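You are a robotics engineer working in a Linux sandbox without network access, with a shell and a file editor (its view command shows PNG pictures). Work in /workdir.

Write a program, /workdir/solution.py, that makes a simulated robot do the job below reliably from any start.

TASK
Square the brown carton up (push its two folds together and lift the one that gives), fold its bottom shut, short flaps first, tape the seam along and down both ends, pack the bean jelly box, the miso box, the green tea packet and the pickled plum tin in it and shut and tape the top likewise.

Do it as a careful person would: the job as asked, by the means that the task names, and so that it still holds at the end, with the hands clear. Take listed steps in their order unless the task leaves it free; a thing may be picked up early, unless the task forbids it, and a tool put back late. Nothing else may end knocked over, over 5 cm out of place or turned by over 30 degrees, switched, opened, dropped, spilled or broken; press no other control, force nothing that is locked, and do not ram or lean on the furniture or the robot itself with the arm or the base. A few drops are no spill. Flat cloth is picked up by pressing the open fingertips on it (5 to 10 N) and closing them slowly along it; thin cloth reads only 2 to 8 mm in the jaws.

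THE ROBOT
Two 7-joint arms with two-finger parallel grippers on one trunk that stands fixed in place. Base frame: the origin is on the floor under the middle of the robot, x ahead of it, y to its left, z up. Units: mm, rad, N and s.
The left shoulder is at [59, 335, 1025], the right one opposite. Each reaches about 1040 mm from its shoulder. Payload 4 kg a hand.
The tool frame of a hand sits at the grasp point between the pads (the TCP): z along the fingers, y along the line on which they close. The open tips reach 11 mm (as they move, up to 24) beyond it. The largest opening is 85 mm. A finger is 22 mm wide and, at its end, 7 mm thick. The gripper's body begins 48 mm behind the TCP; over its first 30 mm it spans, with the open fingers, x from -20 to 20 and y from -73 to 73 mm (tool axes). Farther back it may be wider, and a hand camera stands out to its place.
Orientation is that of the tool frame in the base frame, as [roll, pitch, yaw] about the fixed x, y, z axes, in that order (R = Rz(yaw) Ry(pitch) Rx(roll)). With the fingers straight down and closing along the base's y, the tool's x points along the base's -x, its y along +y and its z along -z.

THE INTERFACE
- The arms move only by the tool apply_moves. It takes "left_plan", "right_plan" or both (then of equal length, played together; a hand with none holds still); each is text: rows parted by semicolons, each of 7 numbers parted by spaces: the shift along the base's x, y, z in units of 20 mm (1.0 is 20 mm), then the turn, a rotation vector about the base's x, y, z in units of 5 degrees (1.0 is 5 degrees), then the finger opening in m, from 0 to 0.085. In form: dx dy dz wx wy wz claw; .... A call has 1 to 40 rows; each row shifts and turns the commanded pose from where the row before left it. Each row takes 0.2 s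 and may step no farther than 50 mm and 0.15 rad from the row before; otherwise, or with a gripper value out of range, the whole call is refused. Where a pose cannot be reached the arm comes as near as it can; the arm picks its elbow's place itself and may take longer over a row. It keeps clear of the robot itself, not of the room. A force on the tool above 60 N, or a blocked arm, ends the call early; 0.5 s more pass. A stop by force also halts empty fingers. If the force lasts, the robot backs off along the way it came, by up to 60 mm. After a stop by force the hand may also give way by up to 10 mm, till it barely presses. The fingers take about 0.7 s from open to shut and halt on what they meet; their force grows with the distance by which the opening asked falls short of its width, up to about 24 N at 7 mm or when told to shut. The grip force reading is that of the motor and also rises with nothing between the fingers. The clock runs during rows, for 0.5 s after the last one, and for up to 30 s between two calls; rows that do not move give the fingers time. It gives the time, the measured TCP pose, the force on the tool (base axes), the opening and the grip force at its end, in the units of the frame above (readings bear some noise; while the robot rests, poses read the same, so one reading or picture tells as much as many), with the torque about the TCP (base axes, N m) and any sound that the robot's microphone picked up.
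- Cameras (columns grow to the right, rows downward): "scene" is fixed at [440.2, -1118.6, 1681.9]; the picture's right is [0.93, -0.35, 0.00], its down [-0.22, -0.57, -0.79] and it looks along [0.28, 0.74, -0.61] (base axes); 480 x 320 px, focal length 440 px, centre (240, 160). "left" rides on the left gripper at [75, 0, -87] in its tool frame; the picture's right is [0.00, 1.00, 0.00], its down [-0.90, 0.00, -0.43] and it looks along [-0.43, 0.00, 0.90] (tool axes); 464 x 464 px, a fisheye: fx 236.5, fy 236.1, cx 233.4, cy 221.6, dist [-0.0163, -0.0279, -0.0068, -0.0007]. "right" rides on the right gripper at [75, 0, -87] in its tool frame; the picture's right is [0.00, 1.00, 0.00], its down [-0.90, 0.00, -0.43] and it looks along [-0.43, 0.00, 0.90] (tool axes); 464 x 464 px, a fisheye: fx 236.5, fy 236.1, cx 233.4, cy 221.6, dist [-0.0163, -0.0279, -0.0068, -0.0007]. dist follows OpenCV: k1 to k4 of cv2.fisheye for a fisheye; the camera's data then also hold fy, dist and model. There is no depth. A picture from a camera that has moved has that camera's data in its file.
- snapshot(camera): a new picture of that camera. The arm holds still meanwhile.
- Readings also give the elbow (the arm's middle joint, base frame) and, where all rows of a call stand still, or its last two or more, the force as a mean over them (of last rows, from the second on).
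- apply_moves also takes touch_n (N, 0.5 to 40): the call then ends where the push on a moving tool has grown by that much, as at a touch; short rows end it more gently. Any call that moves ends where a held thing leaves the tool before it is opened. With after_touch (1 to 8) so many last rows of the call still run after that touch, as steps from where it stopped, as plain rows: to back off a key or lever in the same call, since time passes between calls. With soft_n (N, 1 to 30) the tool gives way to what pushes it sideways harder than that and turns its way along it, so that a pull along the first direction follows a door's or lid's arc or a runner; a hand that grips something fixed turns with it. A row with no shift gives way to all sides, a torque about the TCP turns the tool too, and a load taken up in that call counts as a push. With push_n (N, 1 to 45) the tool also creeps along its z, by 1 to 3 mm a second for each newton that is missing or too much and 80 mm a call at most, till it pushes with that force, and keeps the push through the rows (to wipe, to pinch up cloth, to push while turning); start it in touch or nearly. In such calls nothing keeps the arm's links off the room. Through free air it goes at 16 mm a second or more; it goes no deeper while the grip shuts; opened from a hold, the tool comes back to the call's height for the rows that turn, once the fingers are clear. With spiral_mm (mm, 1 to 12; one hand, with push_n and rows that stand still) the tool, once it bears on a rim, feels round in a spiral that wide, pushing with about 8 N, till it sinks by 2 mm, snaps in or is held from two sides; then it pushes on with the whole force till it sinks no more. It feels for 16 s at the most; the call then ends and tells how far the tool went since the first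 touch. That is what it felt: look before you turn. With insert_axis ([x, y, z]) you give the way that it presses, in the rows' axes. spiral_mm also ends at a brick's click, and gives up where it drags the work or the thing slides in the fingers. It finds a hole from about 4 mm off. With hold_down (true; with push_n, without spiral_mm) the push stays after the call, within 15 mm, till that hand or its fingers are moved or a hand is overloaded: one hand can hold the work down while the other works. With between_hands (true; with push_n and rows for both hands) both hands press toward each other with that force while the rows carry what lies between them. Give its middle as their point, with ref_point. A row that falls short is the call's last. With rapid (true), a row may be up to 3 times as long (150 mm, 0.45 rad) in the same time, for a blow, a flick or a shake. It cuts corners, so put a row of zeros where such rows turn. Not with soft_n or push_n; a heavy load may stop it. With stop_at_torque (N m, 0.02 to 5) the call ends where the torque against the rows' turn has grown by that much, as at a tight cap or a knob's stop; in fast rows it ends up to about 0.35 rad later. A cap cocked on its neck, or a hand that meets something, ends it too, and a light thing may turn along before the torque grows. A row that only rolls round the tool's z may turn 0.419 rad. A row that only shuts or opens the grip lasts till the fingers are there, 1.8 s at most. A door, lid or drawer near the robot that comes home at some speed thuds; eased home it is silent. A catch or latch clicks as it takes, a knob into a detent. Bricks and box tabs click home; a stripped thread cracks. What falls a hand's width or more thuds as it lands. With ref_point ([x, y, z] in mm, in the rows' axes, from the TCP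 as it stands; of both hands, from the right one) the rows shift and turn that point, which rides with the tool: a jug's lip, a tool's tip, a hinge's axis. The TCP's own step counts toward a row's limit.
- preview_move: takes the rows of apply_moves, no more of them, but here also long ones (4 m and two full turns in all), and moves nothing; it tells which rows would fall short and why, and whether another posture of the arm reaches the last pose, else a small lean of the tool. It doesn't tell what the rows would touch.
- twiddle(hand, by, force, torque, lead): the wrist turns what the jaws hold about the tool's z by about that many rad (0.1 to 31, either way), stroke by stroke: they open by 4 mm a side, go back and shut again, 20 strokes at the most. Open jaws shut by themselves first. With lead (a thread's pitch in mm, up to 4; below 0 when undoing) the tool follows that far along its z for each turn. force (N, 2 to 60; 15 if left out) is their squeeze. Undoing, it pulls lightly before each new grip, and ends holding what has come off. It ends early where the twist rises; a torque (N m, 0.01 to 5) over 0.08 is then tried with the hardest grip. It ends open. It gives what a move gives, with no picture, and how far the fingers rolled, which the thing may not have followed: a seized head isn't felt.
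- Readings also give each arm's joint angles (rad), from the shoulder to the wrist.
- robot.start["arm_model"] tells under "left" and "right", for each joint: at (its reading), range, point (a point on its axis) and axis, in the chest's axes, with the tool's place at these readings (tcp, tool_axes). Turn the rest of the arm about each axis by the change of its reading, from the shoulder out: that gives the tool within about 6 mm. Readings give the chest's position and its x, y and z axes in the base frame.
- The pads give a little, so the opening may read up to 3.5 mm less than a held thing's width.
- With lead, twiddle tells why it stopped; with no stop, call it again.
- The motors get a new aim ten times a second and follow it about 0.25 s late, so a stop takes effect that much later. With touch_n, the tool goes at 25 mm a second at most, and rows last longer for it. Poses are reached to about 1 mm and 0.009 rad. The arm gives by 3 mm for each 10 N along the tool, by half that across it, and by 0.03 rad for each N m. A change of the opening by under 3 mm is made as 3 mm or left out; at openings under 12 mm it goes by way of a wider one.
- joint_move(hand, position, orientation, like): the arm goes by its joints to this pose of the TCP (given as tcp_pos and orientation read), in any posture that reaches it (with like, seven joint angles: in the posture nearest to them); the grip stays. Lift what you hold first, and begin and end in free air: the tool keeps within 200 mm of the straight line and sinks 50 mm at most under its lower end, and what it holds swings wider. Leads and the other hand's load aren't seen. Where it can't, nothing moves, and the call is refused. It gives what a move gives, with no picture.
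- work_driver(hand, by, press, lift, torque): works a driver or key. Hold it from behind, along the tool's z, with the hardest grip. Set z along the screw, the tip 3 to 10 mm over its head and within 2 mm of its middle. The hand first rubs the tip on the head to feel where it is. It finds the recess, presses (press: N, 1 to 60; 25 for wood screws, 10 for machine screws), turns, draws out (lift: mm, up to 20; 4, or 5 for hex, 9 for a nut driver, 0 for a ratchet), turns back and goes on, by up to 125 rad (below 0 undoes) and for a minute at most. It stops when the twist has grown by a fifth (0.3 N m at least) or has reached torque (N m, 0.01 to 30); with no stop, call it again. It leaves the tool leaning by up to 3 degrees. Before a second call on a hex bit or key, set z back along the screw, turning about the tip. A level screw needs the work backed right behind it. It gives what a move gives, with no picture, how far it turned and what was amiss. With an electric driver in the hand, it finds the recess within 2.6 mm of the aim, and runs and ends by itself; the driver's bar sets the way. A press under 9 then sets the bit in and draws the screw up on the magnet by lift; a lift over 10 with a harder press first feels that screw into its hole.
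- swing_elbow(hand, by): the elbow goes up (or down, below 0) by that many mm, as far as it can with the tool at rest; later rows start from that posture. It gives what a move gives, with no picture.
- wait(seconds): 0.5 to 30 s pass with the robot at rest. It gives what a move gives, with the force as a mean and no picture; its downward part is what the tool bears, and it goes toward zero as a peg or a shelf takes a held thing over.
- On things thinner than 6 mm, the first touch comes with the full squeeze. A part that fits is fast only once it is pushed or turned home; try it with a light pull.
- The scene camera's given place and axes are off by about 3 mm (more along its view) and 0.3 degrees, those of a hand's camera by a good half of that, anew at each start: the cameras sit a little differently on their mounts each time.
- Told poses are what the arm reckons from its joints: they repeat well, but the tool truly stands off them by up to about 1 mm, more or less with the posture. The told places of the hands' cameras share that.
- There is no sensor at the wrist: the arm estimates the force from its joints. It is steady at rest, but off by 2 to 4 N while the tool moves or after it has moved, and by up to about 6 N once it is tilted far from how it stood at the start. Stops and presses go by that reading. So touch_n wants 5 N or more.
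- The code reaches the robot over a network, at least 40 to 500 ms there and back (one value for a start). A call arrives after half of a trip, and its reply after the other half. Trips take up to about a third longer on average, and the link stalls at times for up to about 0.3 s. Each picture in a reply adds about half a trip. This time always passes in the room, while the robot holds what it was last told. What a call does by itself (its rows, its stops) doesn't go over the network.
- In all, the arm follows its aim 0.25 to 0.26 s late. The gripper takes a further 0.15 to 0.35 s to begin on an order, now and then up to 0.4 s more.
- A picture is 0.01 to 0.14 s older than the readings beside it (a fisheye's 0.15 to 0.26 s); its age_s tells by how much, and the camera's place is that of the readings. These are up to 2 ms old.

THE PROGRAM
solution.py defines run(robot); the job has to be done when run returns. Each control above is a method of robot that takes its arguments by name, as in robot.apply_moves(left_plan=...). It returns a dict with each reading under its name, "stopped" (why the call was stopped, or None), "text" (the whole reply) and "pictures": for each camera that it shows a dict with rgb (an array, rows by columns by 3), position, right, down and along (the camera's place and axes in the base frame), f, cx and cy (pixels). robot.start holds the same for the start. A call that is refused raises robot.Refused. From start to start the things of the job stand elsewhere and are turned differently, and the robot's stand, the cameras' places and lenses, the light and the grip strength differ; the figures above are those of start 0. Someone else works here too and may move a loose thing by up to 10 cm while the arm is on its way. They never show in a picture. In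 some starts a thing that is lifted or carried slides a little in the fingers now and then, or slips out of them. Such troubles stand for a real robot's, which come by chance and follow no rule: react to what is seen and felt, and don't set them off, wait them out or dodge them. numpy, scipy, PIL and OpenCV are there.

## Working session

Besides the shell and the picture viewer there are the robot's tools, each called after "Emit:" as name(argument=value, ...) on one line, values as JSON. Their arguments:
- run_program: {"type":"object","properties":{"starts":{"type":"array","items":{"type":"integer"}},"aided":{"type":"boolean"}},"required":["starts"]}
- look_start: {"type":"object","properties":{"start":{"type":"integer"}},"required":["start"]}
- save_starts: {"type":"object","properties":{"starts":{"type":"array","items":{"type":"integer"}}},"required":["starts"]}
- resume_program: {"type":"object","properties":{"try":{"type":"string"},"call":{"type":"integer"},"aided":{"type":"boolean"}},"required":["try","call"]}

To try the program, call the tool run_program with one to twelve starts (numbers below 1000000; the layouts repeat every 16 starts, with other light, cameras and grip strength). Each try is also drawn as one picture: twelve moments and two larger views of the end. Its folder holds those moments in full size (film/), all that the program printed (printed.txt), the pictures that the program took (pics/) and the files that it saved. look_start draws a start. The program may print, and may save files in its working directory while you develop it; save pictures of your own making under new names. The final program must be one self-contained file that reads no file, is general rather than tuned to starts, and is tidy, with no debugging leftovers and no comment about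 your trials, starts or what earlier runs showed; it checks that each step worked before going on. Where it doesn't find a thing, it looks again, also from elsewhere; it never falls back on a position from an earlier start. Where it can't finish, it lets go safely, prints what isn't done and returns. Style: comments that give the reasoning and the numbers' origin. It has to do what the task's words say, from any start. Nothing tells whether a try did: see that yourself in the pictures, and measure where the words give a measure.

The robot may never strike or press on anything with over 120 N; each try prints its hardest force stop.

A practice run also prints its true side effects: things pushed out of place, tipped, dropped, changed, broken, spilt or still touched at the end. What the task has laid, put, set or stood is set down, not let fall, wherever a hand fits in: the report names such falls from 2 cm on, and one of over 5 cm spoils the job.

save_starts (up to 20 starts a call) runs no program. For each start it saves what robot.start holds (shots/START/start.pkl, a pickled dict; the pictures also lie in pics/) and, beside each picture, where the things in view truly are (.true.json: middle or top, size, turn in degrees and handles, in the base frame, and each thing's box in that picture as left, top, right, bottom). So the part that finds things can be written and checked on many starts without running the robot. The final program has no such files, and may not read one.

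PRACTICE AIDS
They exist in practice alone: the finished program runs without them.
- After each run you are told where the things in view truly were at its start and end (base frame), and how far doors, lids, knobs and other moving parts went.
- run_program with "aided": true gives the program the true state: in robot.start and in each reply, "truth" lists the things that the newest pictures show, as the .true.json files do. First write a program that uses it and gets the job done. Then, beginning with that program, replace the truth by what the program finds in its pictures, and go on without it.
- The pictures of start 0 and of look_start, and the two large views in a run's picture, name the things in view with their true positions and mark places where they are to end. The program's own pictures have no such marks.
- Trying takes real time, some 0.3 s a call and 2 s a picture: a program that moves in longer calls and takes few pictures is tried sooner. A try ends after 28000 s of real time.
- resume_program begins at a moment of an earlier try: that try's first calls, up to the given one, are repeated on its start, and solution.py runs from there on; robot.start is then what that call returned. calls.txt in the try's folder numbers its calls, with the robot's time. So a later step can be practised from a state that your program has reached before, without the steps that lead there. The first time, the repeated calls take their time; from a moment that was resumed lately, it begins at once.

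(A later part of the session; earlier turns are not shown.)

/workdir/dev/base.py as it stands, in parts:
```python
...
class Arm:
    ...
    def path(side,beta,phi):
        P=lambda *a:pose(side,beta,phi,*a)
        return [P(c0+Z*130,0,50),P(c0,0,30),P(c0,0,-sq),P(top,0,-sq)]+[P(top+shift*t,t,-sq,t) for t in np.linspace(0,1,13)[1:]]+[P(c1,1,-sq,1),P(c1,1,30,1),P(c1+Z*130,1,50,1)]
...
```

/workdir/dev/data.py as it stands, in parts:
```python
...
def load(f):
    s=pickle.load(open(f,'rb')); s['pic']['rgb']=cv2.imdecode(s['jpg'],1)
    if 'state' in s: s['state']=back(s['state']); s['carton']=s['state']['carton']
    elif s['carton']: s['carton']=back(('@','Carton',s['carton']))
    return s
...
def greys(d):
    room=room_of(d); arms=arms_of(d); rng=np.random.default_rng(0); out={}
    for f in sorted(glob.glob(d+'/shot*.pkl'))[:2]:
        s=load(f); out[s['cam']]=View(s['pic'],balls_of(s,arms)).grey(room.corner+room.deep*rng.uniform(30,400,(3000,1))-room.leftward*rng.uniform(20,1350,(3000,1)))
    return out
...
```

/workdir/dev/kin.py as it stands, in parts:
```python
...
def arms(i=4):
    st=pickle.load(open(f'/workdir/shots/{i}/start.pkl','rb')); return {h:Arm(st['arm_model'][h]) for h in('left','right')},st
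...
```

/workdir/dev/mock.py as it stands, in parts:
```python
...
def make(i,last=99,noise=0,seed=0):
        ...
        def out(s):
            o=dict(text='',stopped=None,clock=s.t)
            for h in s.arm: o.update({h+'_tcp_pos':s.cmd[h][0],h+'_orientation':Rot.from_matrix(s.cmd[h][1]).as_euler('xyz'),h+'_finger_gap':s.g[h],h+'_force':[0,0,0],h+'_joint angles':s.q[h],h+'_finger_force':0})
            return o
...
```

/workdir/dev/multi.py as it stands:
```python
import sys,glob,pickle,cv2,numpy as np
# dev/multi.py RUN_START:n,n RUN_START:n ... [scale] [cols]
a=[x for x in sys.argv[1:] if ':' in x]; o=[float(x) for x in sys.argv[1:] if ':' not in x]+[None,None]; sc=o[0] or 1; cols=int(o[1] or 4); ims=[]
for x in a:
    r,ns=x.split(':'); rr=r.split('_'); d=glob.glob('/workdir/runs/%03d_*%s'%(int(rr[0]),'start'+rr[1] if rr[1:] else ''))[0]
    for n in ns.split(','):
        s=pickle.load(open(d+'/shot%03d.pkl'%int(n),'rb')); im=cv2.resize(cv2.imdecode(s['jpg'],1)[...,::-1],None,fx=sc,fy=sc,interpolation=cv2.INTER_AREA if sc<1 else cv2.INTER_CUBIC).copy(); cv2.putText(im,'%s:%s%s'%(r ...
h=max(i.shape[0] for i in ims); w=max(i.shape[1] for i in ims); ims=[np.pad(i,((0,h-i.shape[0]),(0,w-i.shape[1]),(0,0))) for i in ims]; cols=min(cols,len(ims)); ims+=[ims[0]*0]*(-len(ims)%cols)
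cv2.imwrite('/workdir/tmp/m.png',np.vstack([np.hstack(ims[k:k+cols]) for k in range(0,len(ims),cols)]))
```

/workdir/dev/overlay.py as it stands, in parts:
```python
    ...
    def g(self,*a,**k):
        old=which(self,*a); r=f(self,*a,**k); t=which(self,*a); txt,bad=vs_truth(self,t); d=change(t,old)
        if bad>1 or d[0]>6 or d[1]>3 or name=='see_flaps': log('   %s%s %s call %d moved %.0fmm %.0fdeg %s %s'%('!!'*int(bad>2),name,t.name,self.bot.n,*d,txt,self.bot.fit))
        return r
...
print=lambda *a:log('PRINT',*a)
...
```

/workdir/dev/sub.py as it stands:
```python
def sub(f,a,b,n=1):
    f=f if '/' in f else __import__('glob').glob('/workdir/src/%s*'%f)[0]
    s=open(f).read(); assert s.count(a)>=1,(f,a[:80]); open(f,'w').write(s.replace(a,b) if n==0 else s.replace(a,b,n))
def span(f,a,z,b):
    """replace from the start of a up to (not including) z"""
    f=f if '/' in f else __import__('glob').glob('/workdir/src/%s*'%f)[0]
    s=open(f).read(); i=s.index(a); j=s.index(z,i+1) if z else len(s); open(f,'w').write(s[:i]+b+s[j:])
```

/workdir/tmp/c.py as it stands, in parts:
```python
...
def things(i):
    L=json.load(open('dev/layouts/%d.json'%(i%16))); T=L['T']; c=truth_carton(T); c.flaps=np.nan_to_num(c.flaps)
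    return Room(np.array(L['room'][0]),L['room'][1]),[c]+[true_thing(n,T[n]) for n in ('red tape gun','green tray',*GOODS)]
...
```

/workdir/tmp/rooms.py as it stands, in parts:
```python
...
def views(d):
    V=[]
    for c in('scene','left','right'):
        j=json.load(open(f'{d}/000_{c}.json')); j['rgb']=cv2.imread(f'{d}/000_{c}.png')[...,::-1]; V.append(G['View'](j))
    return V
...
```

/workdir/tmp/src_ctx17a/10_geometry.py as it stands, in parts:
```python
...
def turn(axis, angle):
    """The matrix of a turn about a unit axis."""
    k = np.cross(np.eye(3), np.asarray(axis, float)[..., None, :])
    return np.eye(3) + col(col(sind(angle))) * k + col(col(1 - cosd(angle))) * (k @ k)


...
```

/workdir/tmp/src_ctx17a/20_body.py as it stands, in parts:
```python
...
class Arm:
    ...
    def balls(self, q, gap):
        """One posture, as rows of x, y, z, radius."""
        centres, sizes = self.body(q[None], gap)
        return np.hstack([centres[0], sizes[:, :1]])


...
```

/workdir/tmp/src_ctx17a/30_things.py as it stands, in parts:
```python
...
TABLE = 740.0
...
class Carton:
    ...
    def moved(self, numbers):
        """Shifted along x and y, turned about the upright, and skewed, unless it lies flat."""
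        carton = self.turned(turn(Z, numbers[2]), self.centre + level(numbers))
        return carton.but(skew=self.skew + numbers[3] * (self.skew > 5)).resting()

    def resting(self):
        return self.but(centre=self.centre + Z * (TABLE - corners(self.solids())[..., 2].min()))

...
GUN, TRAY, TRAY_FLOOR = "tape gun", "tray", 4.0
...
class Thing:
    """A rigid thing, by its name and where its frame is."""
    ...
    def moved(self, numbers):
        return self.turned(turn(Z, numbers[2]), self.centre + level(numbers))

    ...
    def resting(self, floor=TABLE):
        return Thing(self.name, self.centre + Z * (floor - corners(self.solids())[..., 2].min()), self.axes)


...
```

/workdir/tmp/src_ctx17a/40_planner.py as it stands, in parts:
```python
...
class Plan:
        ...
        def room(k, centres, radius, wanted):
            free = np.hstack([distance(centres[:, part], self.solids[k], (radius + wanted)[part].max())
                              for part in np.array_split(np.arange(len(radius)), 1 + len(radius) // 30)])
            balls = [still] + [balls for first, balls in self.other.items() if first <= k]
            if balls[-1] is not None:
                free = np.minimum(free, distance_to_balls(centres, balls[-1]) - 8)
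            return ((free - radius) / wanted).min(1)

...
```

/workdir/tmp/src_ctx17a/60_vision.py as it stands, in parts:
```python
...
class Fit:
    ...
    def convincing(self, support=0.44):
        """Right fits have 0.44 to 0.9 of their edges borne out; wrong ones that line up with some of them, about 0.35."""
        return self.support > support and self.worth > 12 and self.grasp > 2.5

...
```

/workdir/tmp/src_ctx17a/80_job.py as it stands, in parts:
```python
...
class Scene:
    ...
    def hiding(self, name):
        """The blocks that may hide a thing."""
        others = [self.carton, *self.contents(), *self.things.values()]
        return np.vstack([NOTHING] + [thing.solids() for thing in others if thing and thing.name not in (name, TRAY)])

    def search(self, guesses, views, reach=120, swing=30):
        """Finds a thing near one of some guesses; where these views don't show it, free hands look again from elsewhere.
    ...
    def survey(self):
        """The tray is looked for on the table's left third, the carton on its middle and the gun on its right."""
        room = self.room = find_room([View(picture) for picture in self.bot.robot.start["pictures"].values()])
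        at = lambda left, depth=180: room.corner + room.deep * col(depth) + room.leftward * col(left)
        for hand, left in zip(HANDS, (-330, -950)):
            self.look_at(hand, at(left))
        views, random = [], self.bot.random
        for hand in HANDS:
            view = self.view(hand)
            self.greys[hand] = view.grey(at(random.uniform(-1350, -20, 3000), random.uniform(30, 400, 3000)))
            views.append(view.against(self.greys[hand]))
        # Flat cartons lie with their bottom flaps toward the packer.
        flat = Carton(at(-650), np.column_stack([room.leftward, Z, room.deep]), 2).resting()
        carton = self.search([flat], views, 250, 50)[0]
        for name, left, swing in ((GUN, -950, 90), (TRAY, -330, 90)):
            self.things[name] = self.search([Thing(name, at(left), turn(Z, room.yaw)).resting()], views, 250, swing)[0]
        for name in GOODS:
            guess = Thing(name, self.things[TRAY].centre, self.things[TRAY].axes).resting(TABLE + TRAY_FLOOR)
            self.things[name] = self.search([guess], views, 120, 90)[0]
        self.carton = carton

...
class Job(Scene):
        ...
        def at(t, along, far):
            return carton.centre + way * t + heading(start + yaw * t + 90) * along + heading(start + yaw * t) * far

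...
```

```bash
cd /workdir && cat src/20_body.py; cat dev/mock.py
```

```text
# ---------------------------------------------------------------------------------------
# The robot's body, as balls: rows of x, y, z, radius, and the room that is wanted round it.
# ---------------------------------------------------------------------------------------

TIP_WIDTH, TIP_THICK = 22.0, 7.3
WRIST = 310.0               # from the wrist's centre to the TCP, by the arm model
REACH = (245.0, 728.0)      # from the shoulder to the wrist's centre, at the elbow's two limits
BENT = 0.42                 # a wrist that is bent by this much (rad) is well clear of straight


def tip_reach(gap):
    """How far the tips stand beyond the TCP: 11 mm when open, 23.5 when shut, on an arc."""
    return np.interp(gap, [0, 20, 40, 60, 85], [23.5, 23.3, 22, 18.5, 11])


# Tool frame. The camera's outer face (x = 96) and the box opposite (x = -52.5) were measured
# by touch, the rest in pictures of the hand.
HAND_BODY = np.array(
    [(0, y, -64, 19, 10) for y in (-18, 0, 18)]
    + [(0, 0, -102, 34, 14), (0, 0, -130, 38, 16), (0, 0, -165, 44, 20), (56, 0, -112, 17, 14)]
    + [(x, y, z, 9, 10) for x, z in ((70, -90), (87, -91), (87, -107)) for y in (-12, 12)]
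    + [(-42, y, z, 10.5, 10) for y in (-15, 15) for z in (-93, -110)]
    + [(x, y, -152, 24, 14) for x, y in ((58, -34), (58, 0), (58, 34), (28, -28), (28, 28))]
    + [(0, 0, z, 47, 25) for z in (-205, -250)], float)


def hand_balls(gap):
    """The hand at an opening. The tips' balls are mere points, as tips are meant to touch."""
    end, pad = tip_reach(gap), gap / 2 + TIP_THICK / 2
    crank = np.interp(gap, [0, 40, 60, 85], [39, 18, 8, -7])    # the linkage's first link, 32 mm long
    knuckle, knuckle_z = 30.6 + 31.7 * cosd(crank), -83.5 + 31.7 * sind(crank)
    joint, joint_z = gap / 2 + 25, end - 51
    finger = [(7.3, pad, end - 3.7, 0, 3.6), (7.3, pad, end - 15, 2, 3.6), (7.3, pad + 1, end - 28, 4, 3.6),
              (6, pad + 7, end - 40, 8, 5), (7, joint, joint_z, 7, 7),
              (7, (joint + knuckle) / 2, (joint_z + knuckle_z) / 2, 7, 8), (7, knuckle, knuckle_z, 7, 8)]
    both = [(sx * x, sy * y, z, r, room) for x, y, z, r, room in finger for sx in (-1, 1) for sy in (-1, 1)]
    return np.vstack([both, HAND_BODY])


# The links: (from joint, to joint, share of the way, radius, room). The elbow wants the most
# room, since the robot picks its place itself and may differ a little from the plan.
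LINKS = np.array([(1, 3, 0.4, 52, 25), (1, 3, 0.6, 48, 30), (1, 3, 0.8, 52, 40), (1, 3, 1.0, 64, 45),
                  (3, 5, 0.3, 50, 40), (3, 5, 0.55, 48, 35), (3, 5, 0.8, 48, 30), (3, 5, 1.0, 55, 30)])


class Arm:
    """One arm's kinematics, for many postures at once."""

    def __init__(self, start, hand):
        model = start["arm_model"][hand]
        chest = np.array(start["chest position"], float)
        axes = Rotation.from_matrix(np.array(start["chest axes"], float).T).as_matrix()
        self.at = np.array(model["at"])
        self.low, self.high = np.array(model["range"]).T
        self.points = np.array(model["point"]) @ axes.T + chest
        self.axes = unit(np.array(model["axis"]) @ axes.T)
        self.tcp = axes @ np.array(model["tcp"]) + chest
        self.tool = axes @ Rotation.from_matrix(np.array(model["tool_axes"]).T).as_matrix()
        self.shoulder = self.points[1]
        self.load = np.zeros((0, 5))    # what the hand holds, as balls in the tool frame

    def forward(self, q):
        """The TCP, the tool's axes, and a point on and the direction of each joint's axis."""
        spins = turn(self.axes, np.degrees(q - self.at))
        spin, shift = np.tile(np.eye(3), (len(q), 1, 1)), np.zeros((len(q), 3))
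        points, axes = np.empty((2, len(q), 7, 3))
        for i in range(7):
            points[:, i], axes[:, i] = spin @ self.points[i] + shift, spin @ self.axes[i]
            spin = spin @ spins[:, i]
            shift = points[:, i] - spin @ self.points[i]
        return spin @ self.tcp + shift, spin @ self.tool, points, axes

    def track(self, q, place, tool, rounds, damping=1e-4):
        """Goes to a pose with the least joint motion, as the robot does in its rows.

        Gives the postures, what is left of the error (mm; a rad counts as 300), and the joints' places.
        """
        for left in range(rounds, -1, -1):
            now, axes, points, joint_axes = self.forward(q)
            spin = tool @ flip(axes)
            skew = (spin - flip(spin))[:, [2, 0, 1], [1, 2, 0]] / 2
            angle = np.arctan2(norm(skew), (np.trace(spin, axis1=1, axis2=2) - 1) / 2)
            error = np.hstack([(place - now) / 1000, 0.3 * skew * col(angle / (norm(skew) + 1e-9))])
            if not left:
                return q, norm(error) * 1000, points
            jac = np.concatenate([np.cross(joint_axes, now[:, None] - points) / 1000, joint_axes * 0.3], 2)
            step = apply(jac, np.linalg.solve(flip(jac) @ jac + damping * np.eye(6), col(error))[..., 0])
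            q = q + step * np.minimum(1, 0.6 / (np.abs(step).max(1, keepdims=True) + 1e-9))

    def stretch(self, place, tool):
        """How well a pose lies within reach: 1 is comfortable, 0 is at the limit."""
        span = norm(place - WRIST * tool[..., 2] - self.shoulder)
        return np.minimum((REACH[1] - span) / 30, (span - REACH[0]) / 40)

    def ease(self, q, through=False):
        """The same for the joints' limits and the straight postures, which the robot doesn't like to pass."""
        limits = np.delete(np.minimum(q - self.low, self.high - q), 3, 1) / (0.4, 0.3, 0.4, 0.4, 0.2, 0.5)
        return np.min([limits.min(1), np.abs(q[:, 5]) / 0.3 + through, q[:, 1] / 0.15, q[:, 3] / 0.15], 0)

    @staticmethod
    def elbow_rise(points):
        """How far the elbow stands above the line from shoulder to wrist. joint_move shuns less than 35 mm."""
        line, upper = unit(points[:, 5] - points[:, 1]), points[:, 3] - points[:, 1]
        return upper[:, 2] - line[:, 2] * dot(upper, line)

    def elbow_swing(self, points):
        """How far (degrees) the elbow has swung outward about that line."""
        line, upper = unit(points[:, 5] - points[:, 1]), points[:, 3] - points[:, 1]
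        across = unit(np.cross(Z, line))
        return np.degrees(np.arctan2(dot(upper, across) * np.sign(self.shoulder[1]), dot(upper, np.cross(line, across))))

    def spare(self, points, place):
        """The torque (N m) that the shoulder has left. With the arm's masses (kg) put at the elbow, the wrist
        and the TCP, it sags from 34 on; that takes the tape gun's 0.4 kg at the end of a nearly level arm.
        """
        elbow, wrist, tcp = points[:, 3] - self.shoulder, points[:, 5] - self.shoulder, place - self.shoulder
        return 34 - 9.81e-3 * dot(2.0 * elbow + 1.9 * wrist + (1.5 if len(self.load) else 1.1) * tcp, unit(level(elbow)))

    def hand(self, gap):
        return np.vstack([hand_balls(gap), self.load])

    @staticmethod
    def links(points):
        a, b = LINKS[:, :2].astype(int).T
        return points[:, a] + (points[:, b] - points[:, a]) * LINKS[:, 2:3]

    def body(self, q, gap):
        """The centres of all balls for each posture (links first), and their radius and room."""
        place, tool, points, _ = self.forward(q)
        hand = self.hand(gap)
        centres = np.concatenate([self.links(points), place[:, None] + hand[:, :3] @ flip(tool)], 1)
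        return centres, np.vstack([LINKS[:, 3:], hand[:, 3:]])

    def balls(self, q, gap):
        """One posture, as rows of x, y, z, radius."""
        centres, sizes = self.body(q[None], gap)
        return np.hstack([centres[0], sizes[:, :1]])


def aim(azimuth, lean, roll=0):
    """Tool axes for a hand that leans from upright toward an azimuth.

    With no roll the fingers close along a level line and the camera is on the upper side.
    """
    upright = np.column_stack([-X, Y, -Z])
    return turn(Z, azimuth) @ turn(Y, lean) @ upright @ turn(Z, roll)


def touch(point, tool, gap, toward, finger=0):
    """The pose in which the tips, going toward a direction, first meet something at a point.

    finger is +1 or -1 for the one finger on that side of the tool's y, or 0 for both.
    Within 5 degrees of flat, the middle of an edge counts instead of its corner.
    """
    lead = np.clip(12 * apply(flip(tool), toward), -1, 1)
    middle = finger * (gap + TIP_THICK) / 2
    half = np.where(finger == 0, gap / 2 + TIP_THICK, TIP_THICK / 2)
    corner = vec(lead[..., 0] * TIP_WIDTH / 2, middle + lead[..., 1] * half, tip_reach(gap))
    return Pose(point - apply(tool, corner), tool, gap)


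class Pose:
    """A hand's place, axes and opening.

    press is added to the place only when the move is made: the arm is springy (about
    0.75 mm for each N), so aiming past a surface sets the force on it.
    """

    def __init__(self, place, tool, gap, press=np.zeros(3)):
        self.place, self.tool, self.gap, self.press = place, tool, gap, press

    def __add__(self, shift):
        return Pose(self.place + shift, self.tool, self.gap, self.press)

    def __sub__(self, shift):
        return self + -shift

    def pressing(self, press):
        return Pose(self.place, self.tool, self.gap, press)

    def opened(self, gap):
        return Pose(self.place, self.tool, gap, self.press)

    def back(self, length):
        """Drawn back along the fingers."""
        return self - self.tool[..., 2] * length

    def carried(self, spin, start, end):
        """Moved with a thing that turns by spin while its point start goes to end."""
        return Pose(end + apply(spin, self.place - start), spin @ self.tool, self.gap, apply(spin, self.press))
import sys,json,pickle,glob,re,time,os; sys.path.insert(0,'/workdir/dev'); os.environ['OMP_NUM_THREADS']=os.environ['OPENBLAS_NUM_THREADS']='1'
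import numpy as np, build
from scipy.spatial.transform import Rotation as Rot
def make(i,last=99,noise=0,seed=0):
    G={}; exec(compile(build.dev(last,verbose=False,mock=True),'sol','exec'),G); st=pickle.load(open(f'/workdir/shots/{i}/start.pkl','rb')); rng=np.random.default_rng(seed)
    class R:
        class Refused(Exception): pass
        def __init__(s):
            s.start=st; s.arm={h:G['Arm'](st,h) for h in G['HANDS']}; s.q={h:np.array(st[h+'_joint angles']) for h in s.arm}; s.g={h:85 for h in s.arm}; s.t=0
            s.cmd={h:(np.array(st[h+'_tcp_pos']),Rot.from_euler('xyz',st[h+'_orientation']).as_matrix()) for h in s.arm}
        def out(s):
            o=dict(text='',stopped=None,clock=s.t)
            for h in s.arm: o.update({h+'_tcp_pos':s.cmd[h][0],h+'_orientation':Rot.from_matrix(s.cmd[h][1]).as_euler('xyz'),h+'_finger_gap':s.g[h],h+'_force':[0,0,0],h+'_joint angles':s.q[h],h+'_finger_force':0})
            return o
        def apply_moves(s,**k):
            for h in s.arm:
                if h+'_plan' in k:
                    rows=np.array([[float(x) for x in r.split()] for r in k[h+'_plan'].split(';')])
                    for r in rows:
                        s.cmd[h]=(s.cmd[h][0]+r[:3]*20,Rot.from_rotvec(np.radians(r[3:6]*5)).as_matrix()@s.cmd[h][1]); s.g[h]=max(r[6]*1000,20*(h in G['JOB'][0].bot.carrying))
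                        s.q[h]=s.arm[h].track(s.q[h][None],*s.cmd[h],2)[0][0]
            s.t+=len(rows)*.2+.8; o=s.out(); o['text']='heard: snap' if getattr(G['JOB'][0].bot,'tag','')=='cut' else 'heard: rip' if G['JOB'][0].grip else ''; return o
        def wait(s,seconds): s.t+=seconds; return s.out()
        def joint_move(s,hand,position,orientation,like):
            s.q[hand]=np.array(like); s.cmd[hand]=(np.array(position),Rot.from_euler('xyz',orientation).as_matrix()); s.t+=3.3; return s.out()
    J=G['Job']; L=json.load(open(f'/workdir/dev/layouts/{i}.json')); T=L['T']
    def survey(s):
        s.room=G['Room'](np.array(L['room'][0]),L['room'][1]); tt=G['true_thing']
        s.things={t.name:t for t in [tt(n,T[n]) for n in ('red tape gun','green tray',*G['GOODS'])]}
        s.carton=G['truth_carton'](T,None); s.carton.flaps=np.nan_to_num(s.carton.flaps)
    J.survey=survey
    if os.environ.get('STAND'):
        def stand(s): s.carton=G['Carton'](s.spot,G['turn'](G['Z'],s.seam),90).resting()
        J.square=stand; qt=J.quarter_turn; J.quarter_turn=lambda s,i,e=None:qt(s,i,e) if i else None
    for n in dir(J):
        if n.startswith('see_'): setattr(J,n,lambda s,*a,**k:90 if 0 else True)
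        if n.startswith('check_'): setattr(J,n,lambda s,*a,**k:True)
    J.check_there=lambda s,h,slack:slack!=3
    J.see_flaps=lambda s,w:s.carton.flaps[1,w].min()
    return G,R()
def one(a):
    i,last=a; G,r=make(i,last); t=time.time(); G['run'](r); open(f'/workdir/tmp/mock{i}.txt','w').write('\n'.join(G['LOG'])+'\n'); L=G['LOG']
    sc=[];k=None
    for l in L:
        if l.startswith('=='): k=l.split()[1]
        if l.startswith(' plan'):
            v=float(re.search(r'=(\d\.\d\d)',l).group(1))
            if v<.65: sc.append('%s:%s=%.2f'%(k,l.split()[1],v))
    f=max([n for n,l in enumerate(L) if 'PLAN FAIL' in l],default=None); sc+=['SLID']*sum('plan slide' in l for l in L)
    return '%2d %s %s | %s (%.0fs)'%(i,next((l.strip() for l in L if 'spot' in l),''),' '.join(sc),L[-1][:700],time.time()-t)+(''.join('\n     '+l[:250] for l in L[f:-1]) if f and 'no way' in L[-1] or "get at" in L[-1] else '')
if __name__=='__main__':
    from multiprocessing import Pool
    ids=[int(x) for x in sys.argv[1].split(',')] if sys.argv[1]!='all' else range(16); last=int(sys.argv[2]) if len(sys.argv)>2 else 99
    for s in Pool(2).imap(one,[(i,last) for i in ids]): print(s,flush=True)
```

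```bash
cd /workdir && for d in runs/078_start*; do echo -n "$d "; grep -E "^   grip|plan tape|PLAN FAIL tape|END" $d/log.txt | sed -E 's/.*place \[ *([-0-9.]+) +[-0-9.]+ +([-0-9.]+) *\] slant ([0-9]+).*/s\3/; s/ plan tape the seam =([-0-9.]+).*/T\1/; s/.*END.*\{/{/' | tr '\n' ' ' | cut -c1-200; echo; done; sed -n 199,236p runs/080_start611/log.txt | cut -c1-150;  sed -n 236,250p runs/080_start824/log.txt | cut -c1-150; sed -n 210,222p runs/080_start828/log.txt | cut -c1-150
```

```text
runs/078_start609 s49 T0.82 s49 s53 s50 s48 T1.00 s50 s52 s51 {'rip': 36, 'snap': 2} 

runs/078_start611 {'rip': 0, 'snap': 0} 

runs/078_start612 s49 T0.72 s49 s50 s49 s49 s51 T1.00 {'rip': 18, 'snap': 1} 

runs/078_start613 s58 T1.00 s60 s59 s57 s59 T0.90 s59 s61 s58 s54 s54 {'rip': 36, 'snap': 2} 

runs/078_start614 s49 T0.80 s48 s51 s52 s49 T1.00 s49 s51 s51 {'rip': 36, 'snap': 2} 

runs/078_start615 s49 T1.00 s46 T1.00 s46 s47 s49 s49 s49 T1.00 s50 s52 s50 s50 {'rip': 36, 'snap': 2} 

runs/078_start616 s49 T0.67 s48 s51 s50 s50 T1.00 s48 s50 s51 {'rip': 38, 'snap': 4} 

runs/078_start618 {'rip': 0, 'snap': 0} 

runs/078_start619 s48  PLAN FAIL tape the seam ['-0.33>-0.14>-0.14>-0.13'] s55 T0.71 s55 s56 s49 s48 s48 s47 s50 s48 {'rip': 18, 'snap': 1} 

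runs/078_start620 s53 T0.74 s53 s54 s53 s53 T1.00 s52 s54 s52 s53 {'rip': 36, 'snap': 2} 

runs/078_start621 s58 T0.94 s51 T1.00 s49 s50 s49 s50 s59 T1.00 s58 s59 s58 {'rip': 36, 'snap': 2} 

runs/078_start622 s49 T1.00 s50 s52 s50 s48 T1.00 s48 s51 s49 {'rip': 36, 'snap': 2} 

   grip call 396 place [-50.1 -18.    2.2] slant 58 stayed True centre err [ 0. -0. -2.]
  397  1106 lower     R e[ 0  0 -1] F[ 1 -2 -6] g22 L e[ 0 -1 11] F[ 3  3 12] g63  
  398  1108           R e[ 3 -1  1] F[10 -3 -4] g22  rip
  399  1110           R e[ 3 -2  2] F[11 -2 -4] g22  
  400  1111           R e[ 4 -2  1] F[ 9 -4 -7] g22  rip
  401  1112           R e[ 3 -1  1] F[ 8 -4 -4] g22  
  402  1113           R e[ 3 -2  1] F[ 9 -2 -4] g23  rip
  403  1115           R e[ 4 -2  1] F[ 8 -4 -6] g23  
  404  1118 over      R e[-1  1  0] F[ 2 -1 -4] g22  
  405  1119           R e[0 1 3] F[ 3 -1  2] g22  rip
  406  1120           R e[0 1 5] F[ 3 -1  6] g22  
  407  1122           R e[0 1 4] F[3 1 6] g22  rip
  408  1124           R e[0 1 5] F[ 2 -1  8] g22  
  409  1126           R e[1 1 5] F[ 4 -2  8] g22  rip
  410  1127           R e[1 1 4] F[4 0 6] g22  rip
  411  1129           R e[1 1 5] F[3 0 7] g22  
  412  1131           R e[1 2 4] F[3 0 7] g22  rip
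  413  1133 make way  L e[-1  1  0] F[ 2 -1 -1] g0  
  414  1136 brace     L e[ 0  0 11] F[ 0  4 11] g0  
  415  1138           R e[1 1 4] F[ 3 -3  9] g22  rip
  416  1140           R e[1 1 3] F[3 0 6] g22  
  417  1142           R e[1 1 3] F[ 3 -1  6] g22  rip
  418  1145           R e[1 1 3] F[ 4 -2  6] g22  rip
  419  1147           R e[0 1 2] F[ 2 -1  6] g22  rip
  420  1149           R e[1 1 2] F[ 4 -3  4] g22  rip
  421  1151           R e[1 2 2] F[ 3 -2  3] g22  rip
  422  1152           R e[1 1 1] F[ 4 -1  4] g22  rip
  423  1155 round     R e[ 1  2 -1] F[ 2 -2 -5] g22  
  424  1156           R e[-2  2 -1] F[-5  1 -4] g22  C[4 0 0] rip
  426  1158           R e[-2  2 -2] F[-5  3 -6] g22  rip
  427  1160           R e[-3  2 -1] F[-5  4 -4] g22  
  428  1161           R e[-2  2 -1] F[-5  4 -4] g22  
  430  1163           R e[-2  2 -1] F[-7  1 -5] g23  rip
  431  1164           R e[-3  2 -1] F[-6  2 -3] g23  
  432  1165           R e[-2  2 -1] F[-6  1 -3] g23  snap rip
  433  1169 cut       R e[-2  2 -2] F[-4  2 -6] g23  snap rip snap
  435  1175 let go    R e[ 1  1 -1] F[ 2 -2 -7] g22 L e[0 0 0] F[ 2 -1  0] g0  
== 18 put the tape gun back  call 435  t=1175
  429  1138           R e[0 0 2] F[ 3 -2  5] g22  rip
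  430  1140           R e[-1 -1  2] F[ 2 -1  4] g22  rip
  431  1142 round     R e[-1 -1  0] F[ 0  0 -5] g22  
  432  1143           R e[-3  0  0] F[-8  2 -5] g23  C[ 3 -1  0] rip
  433  1144           R e[-4  0  0] F[-9  2 -5] g23  
  434  1145           R e[-4 -1  0] F[-9  1 -5] g23  rip
  435  1146           R e[-4 -1 -1] F[-8  1 -5] g23  
  436  1146           R e[-4  0  0] F[-8  0 -4] g23  
  437  1147           R e[-4 -1  0] F[-8  1 -4] g24  rip
  438  1148           R e[-4 -1  0] F[-7  1 -4] g24  
  439  1149           R e[-4 -1  0] F[-8  0 -3] g24  
  440  1150           R e[-4  0 -1] F[-7  0 -3] g24  snap rip
  441  1153 cut       R e[-3  0 -1] F[-6  0 -7] g24  snap
  443  1159 let go    R e[-1 -1  1] F[ 1 -2 -5] g22 L e[1 1 0] F[-1 -1  0] g0  
== 18 put the tape gun back  call 443  t=1159
  427  1134           R e[1 0 3] F[2 1 9] g22  rip
  428  1136           R e[1 0 4] F[1 0 8] g22  rip
  429  1138           R e[0 0 3] F[ 1 -1  9] g23  rip
  430  1140           R e[0 1 3] F[0 1 8] g23  rip
  431  1142           R e[0 0 2] F[-1  0  7] g23  rip
  432  1143           R e[0 1 2] F[2 0 6] g23  rip
  433  1144           R e[1 0 2] F[1 0 8] g23  rip
  434  1147 round     R e[0 1 0] F[ 0  0 -1] g22  
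  435  1148           R e[-2  1  0] F[-6  2  0] g23  C[4 0 0] rip
  439  1151           R e[-2  2  0] F[-4  3  0] g25  rip
  442  1154           R e[-2  1  0] F[-4  3  1] g25  snap rip
  444  1158 cut       R e[-2  2  0] F[-5  2 -2] g25  snap
  446  1164 let go    R e[ 0  1 -1] F[ 0  0 -2] g22 L e[ 0  0 -2] F[ 3  1 -2] g0  
```

View /workdir/runs/080_start611/film.png

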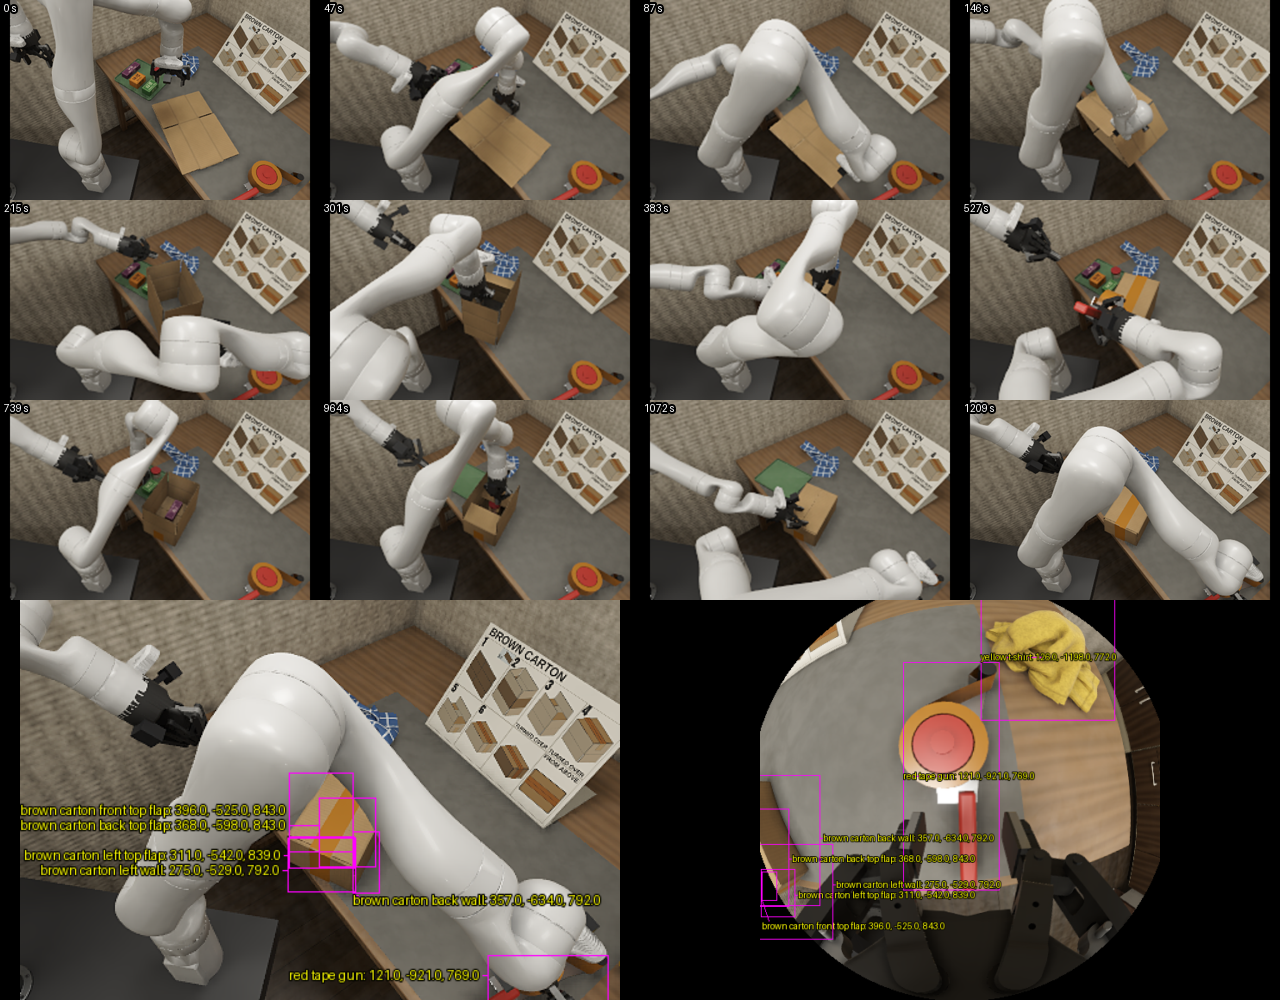

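```bash
cd /workdir && for s in 816 817 818 821 823 831 619 826 829; do echo "--- $s"; grep -E "^room|survey|spot|unconvincing tray" runs/080_start$s/log.txt | head -6 | cut -c1-170; done; python3 dev/multi.py 80_816:$(ls runs/080_start816/shot0*.pkl | head -2 | sed -E 's/.*shot0*([0-9]+).pkl/\1/' | paste -sd,) 1.6 2
```

```text
--- 816
room [501. 502. 740.] -1.0 {'left': array([0.1, 0.1], dtype=float32), 'right': array([0.1, 0.1], dtype=float32)}
   survey tray err [-25 -19   0] 89deg tilt 0
   survey pickled plum tin err [-1 -4  0] -0deg tilt 0
   spot [ 609.4 -160.   740. ] -48.0
      unconvincing tray call 14 0.40/10/1.3 err [-30  22   0] 89deg tilt 0
      unconvincing tray call 42 0.96/8/0.2 (no truth)
--- 817
room [499.7 492.4 740. ] -1.0 {'left': array([0.1, 0.1], dtype=float32), 'right': array([0.1, 0.1], dtype=float32)}
   spot [609.8 -79.6 740. ] -39.0
      unconvincing tray call 17 0.49/15/2.0 (no truth)
      unconvincing tray call 242 0.69/9/0.8 err [ 1 -6  0] -0deg tilt 0
--- 818
room [501.1 497.4 740. ] -1.0 {'left': array([0. , 0.1], dtype=float32), 'right': array([0.1, 0.1], dtype=float32)}
   survey green tea packet err [ 0 -6  0] -1deg tilt 0
   spot [ 610.3 -124.6  740. ] -45.0
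      unconvincing tray call 15 0.61/27/1.6 (no truth)
      unconvincing tray call 36 0.77/10/0.9 err [-6  2  0] -2deg tilt 0
--- 821
room [501.1 506.9 740. ] -1.0 {'left': array([0., 0.], dtype=float32), 'right': array([-0.,  0.], dtype=float32)}
   spot [ 610.1 -125.1  740. ] -45.0
      unconvincing tray call 49 0.69/11/2.7 err [-3  2  0] 0deg tilt 0
      unconvincing tray call 53 0.61/5/0.9 err [-1  2  0] -0deg tilt 0
--- 823
room [500.2 493.3 740. ] -1.0 {'left': array([0. , 0.1], dtype=float32), 'right': array([0. , 0.1], dtype=float32)}
   spot [ 609.7 -108.7  740. ] -42.0
      unconvincing tray call 16 0.76/22/1.5 (no truth)
      unconvincing tray call 34 0.94/12/-0.0 err [ 4 -2  0] -0deg tilt 0
      unconvincing tray call 223 0.82/8/2.0 (no truth)
--- 831
room [501.3 492.  740. ] -1.0 {'left': array([0.1, 0.1], dtype=float32), 'right': array([0.1, 0.2], dtype=float32)}
   spot [ 610.1 -150.   740. ] -48.0
      unconvincing tray call 14 0.84/26/1.8 err [4 1 0] 0deg tilt 0
      unconvincing tray call 33 0.73/11/1.1 err [3 3 0] -1deg tilt 0
      unconvincing tray call 245 0.84/11/1.2 (no truth)
--- 619
room [ 75.1 717.8 740. ] 43.0 {'left': array([0.1, 0.1], dtype=float32), 'right': array([0.1, 0.1], dtype=float32)}
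   survey tray err [ -2 -28   0] 90deg tilt 0
   spot [632.5 266.7 740. ] -30.0
      unconvincing tray call 28 0.61/19/2.5 (no truth)
      unconvincing tray call 48 0.42/4/-0.0 err [-62 -36   0] 89deg tilt 0
      unconvincing tray call 308 0.46/8/2.1 err [25  0  0] 90deg tilt 0
--- 826
room [ 40.4 671.3 740. ] 44.0 {'left': array([0.1, 0.1], dtype=float32), 'right': array([0., 0.], dtype=float32)}
   survey green tea packet err [-6 -5  0] -0deg tilt 0
   spot [605.6 230.1 740. ] -30.0
--- 829
room [ 65.7 645.3 740. ] 44.0 {'left': array([0.1, 0.1], dtype=float32), 'right': array([0.1, 0.1], dtype=float32)}
   spot [610.  225.6 740. ] -30.0
      unconvincing tray call 50 0.60/4/0.9 err [-2 -3  0] 0deg tilt 0
```

View /workdir/tmp/m.png

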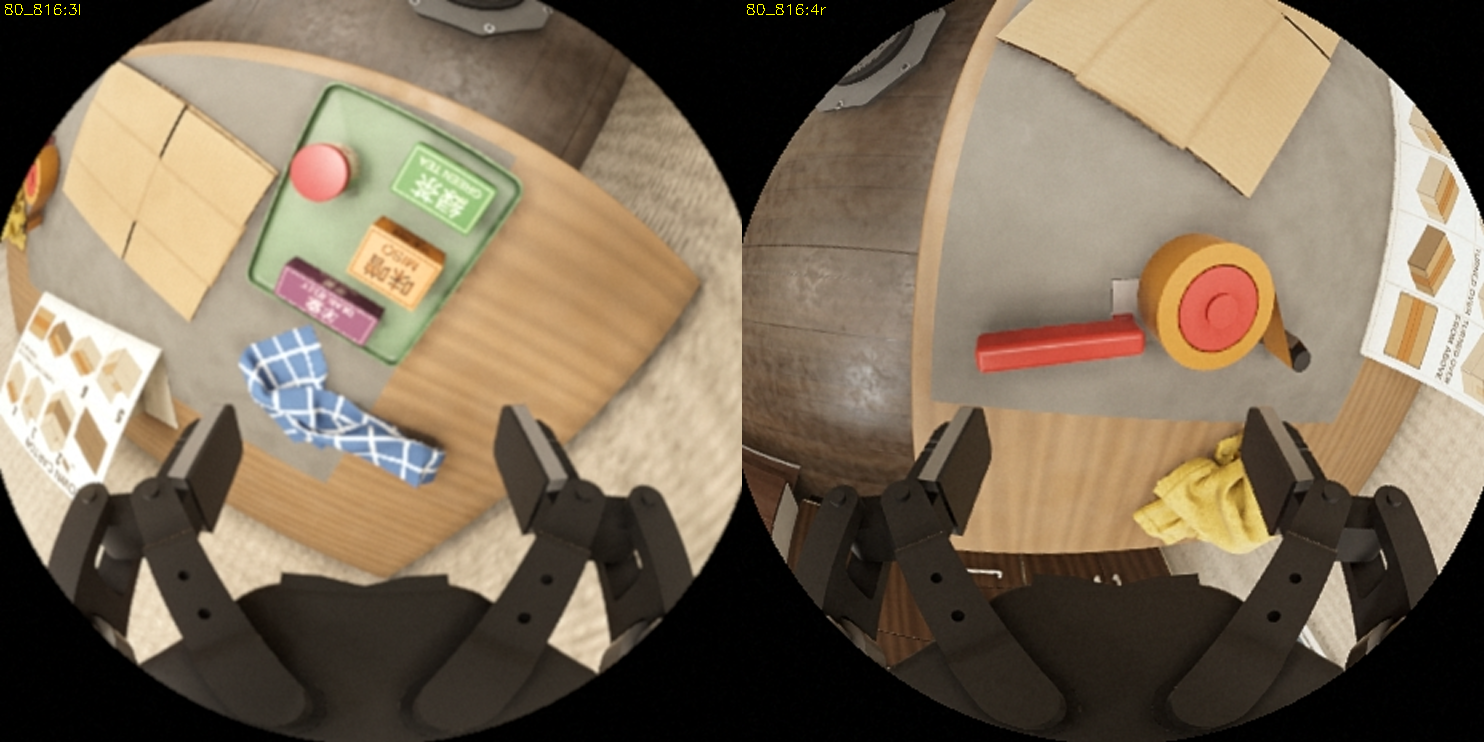

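```bash
cd /workdir && python3 - <<'E'
import sys; sys.path.insert(0,'dev')
from sub import *
sub('80','''        for name, left, swing in ((GUN, -950, 90), (TRAY, -330, 90)):
            self.things[name] = self.search([Thing(name, at(left), turn(Z, room.yaw)).resting()], views, 250, swing)[0]
        for name in GOODS:
            guess = Thing(name, self.things[TRAY].centre, self.things[TRAY].axes).resting(TABLE + TRAY_FLOOR)
            self.things[name] = self.search([guess], views, 120, 90)[0]
''','''        self.things[GUN] = self.search([Thing(GUN, at(-950), turn(Z, room.yaw)).resting()], views, 250, 90)[0]
        # An oblong that is laid crosswise fits along two of its edges too, so both ways are tried.
        both_ways = lambda thing: [thing, thing.moved((0, 0, 90))]
        tray = self.things[TRAY] = self.search(both_ways(Thing(TRAY, at(-330), turn(Z, room.yaw)).resting()), views, 250, 50)[0]
        tray = self.things[TRAY] = self.search(both_ways(tray), views, 45, 5)[0]
        for name in GOODS:
            self.things[name] = self.search(both_ways(Thing(name, tray.centre, tray.axes).resting(TABLE + TRAY_FLOOR)), views, 120, 50)[0]
''')
E
cat > tmp/surv.py <<'E'
import sys,pickle,glob; sys.path.insert(0,'/workdir/dev')
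from mock import *
import cv2
def one(d):
    n=int(d.split('start')[1]); G,r=make(n%16,1); j=G['Job'](r)
    try: k,s,st=pickle.load(open(d+'/state01.pkl','rb'))
    except Exception: return d+' none'
    G['restore'](j,s); views=[]; T={}
    for f in sorted(glob.glob(d+'/shot*.pkl'))[:2]:
        sh=pickle.load(open(f,'rb')); pic=dict(sh['pic'],rgb=cv2.imdecode(sh['jpg'],1)); T.update(sh['truth'])
        views.append(G['View'](pic,np.vstack([j.bot.arms[h].balls(sh['q'][h],sh['gap'][h]) for h in G['HANDS']]),j.greys[sh['cam']]))
    j.bot.T=T; room=j.room; Thing,turn,Z=G['Thing'],G['turn'],G['Z']; at=lambda left,depth=180: room.corner+room.deep*depth+room.leftward*left
    j.carton=None; j.things={G['GUN']:j.things[G['GUN']]}; both=lambda t:[t,t.moved((0,0,90))]; out=[]; t0=time.time()
    def F(g,a,b):
        t,f=G['_find'](views,g,j.hiding(g[0].name),a,b,j.bot.random); j.things[t.name]=t; txt,bad=G['vs_truth'](j,t)
        if bad>1.6 or not f.convincing(.33 if G['near'](t,g[0]) else .44): out.append('%s %s %.2f/%.0f/%.1f'%(t.name[:6],txt,f.support,f.worth,f.grasp))
        return t
    tray=F(both(Thing('tray',at(-330),turn(Z,room.yaw)).resting()),250,50); out.append('|'); tray=F(both(tray),45,5)
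    for name in G['GOODS']: F(both(Thing(name,tray.centre,tray.axes).resting(744)),120,50)
    return '%s %s %.0fs'%(d[5:],' ; '.join(out),time.time()-t0)
if __name__=='__main__':
    from multiprocessing import Pool
    for s in Pool(2).imap(one,sorted(glob.glob('runs/080_start*')+glob.glob('runs/078_start*')+glob.glob('runs/07[0-7]_start*'))): print(s,flush=True)
E
timeout 300 python3 tmp/surv.py
```

```text
runs/070_start407 none
runs/071_start407 nonemultiprocessing.pool.RemoteTraceback: 
"""
Traceback (most recent call last):
  File "/workdir/tmp/surv.py", line 18, in one
    tray=F(both(Thing('tray',at(-330),turn(Z,room.yaw)).resting()),250,50); out.append('|'); tray=F(both(tray),45,5)
           ~~~~^^^^^^^^^^^^^^^^^^^^^^^^^^^^^^^^^^^^^^^^^^^^^^^^^^^
  File "/workdir/tmp/surv.py", line 13, in <lambda>
    j.carton=None; j.things={G['GUN']:j.things[G['GUN']]}; both=lambda t:[t,t.moved((0,0,90))]; out=[]; t0=time.time()
                                                                            ~~~~~~~^^^^^^^^^^
  File "sol", line 489, in moved
  File "sol", line 86, in level
TypeError: tuple indices must be integers or slices, not tuple
"""

The above exception was the direct cause of the following exception:

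Traceback (most recent call last):
  File "/workdir/tmp/surv.py", line 23, in <module>
    for s in Pool(2).imap(one,sorted(glob.glob('runs/080_start*')+glob.glob('runs/078_start*')+glob.glob('runs/07[0-7]_start*'))): print(s,flush=True)
             ~~~~~~~~~~~~^^^^^^^^^^^^^^^^^^^^^^^^^^^^^^^^^^^^^^^^^^^^^^^^^^^^^^^^^^^^^^^^^^^^^^^^^^^^^^^^^^^^^^^^^^^^^^^^^^^^^^^^
TypeError: tuple indices must be integers or slices, not tuple
```

```bash
cd /workdir && sed -i 's/thing.moved((0, 0, 90))/thing.moved(90 * Z)/' src/80_job.py && sed -i 's/t.moved((0,0,90))/t.moved(90*Z)/' tmp/surv.py && timeout 300 python3 tmp/surv.py 2>&1 | grep -v none
```

```text
072_start496 | 11s
072_start499 | 9s
072_start500 | 9s
072_start501 | 9s
072_start502 | 8s
072_start504 | 9s
072_start505 | 8s
072_start506 | 11s
072_start507 | 10s
072_start508 | 9s
072_start509 | 8s
072_start511 | 9s
078_start609 | 11s
078_start611 | ; green  err [ 20 -13   0] -0deg tilt 0 0.49/23/10.3 11s
078_start612 | 8s
078_start613 | 10s
078_start614 | 11s
078_start615 | 9s
078_start616 | ; green  err [-10  16   0] -1deg tilt 0 0.48/23/9.0 11s
078_start619 | 8s
078_start620 | 10s
078_start621 tray err [0 8 0] -0deg tilt 0 0.70/37/18.2 ; | ; tray err [-1  7  0] 0deg tilt 0 0.70/37/18.2 10s
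078_start622 | ; miso b err [90 86  0] -84deg tilt 0 0.26/1/5.3 9s
080_start611 | ; green  err [-12   3   0] -0deg tilt 0 0.46/21/8.6 10s
080_start619 | 9s
080_start816 | 12s
080_start817 | 14s
080_start818 | 13s
080_start821 | 10s
080_start823 | 9s
080_start824 | ; green  err [-16  30   0] -90deg tilt 0 0.51/21/9.4 10s
080_start826 | ; green  err [-6 -5  0] -0deg tilt 0 0.73/31/12.6 9s
080_start828 | 10s
080_start829 | 11s
080_start831 | 9s
```

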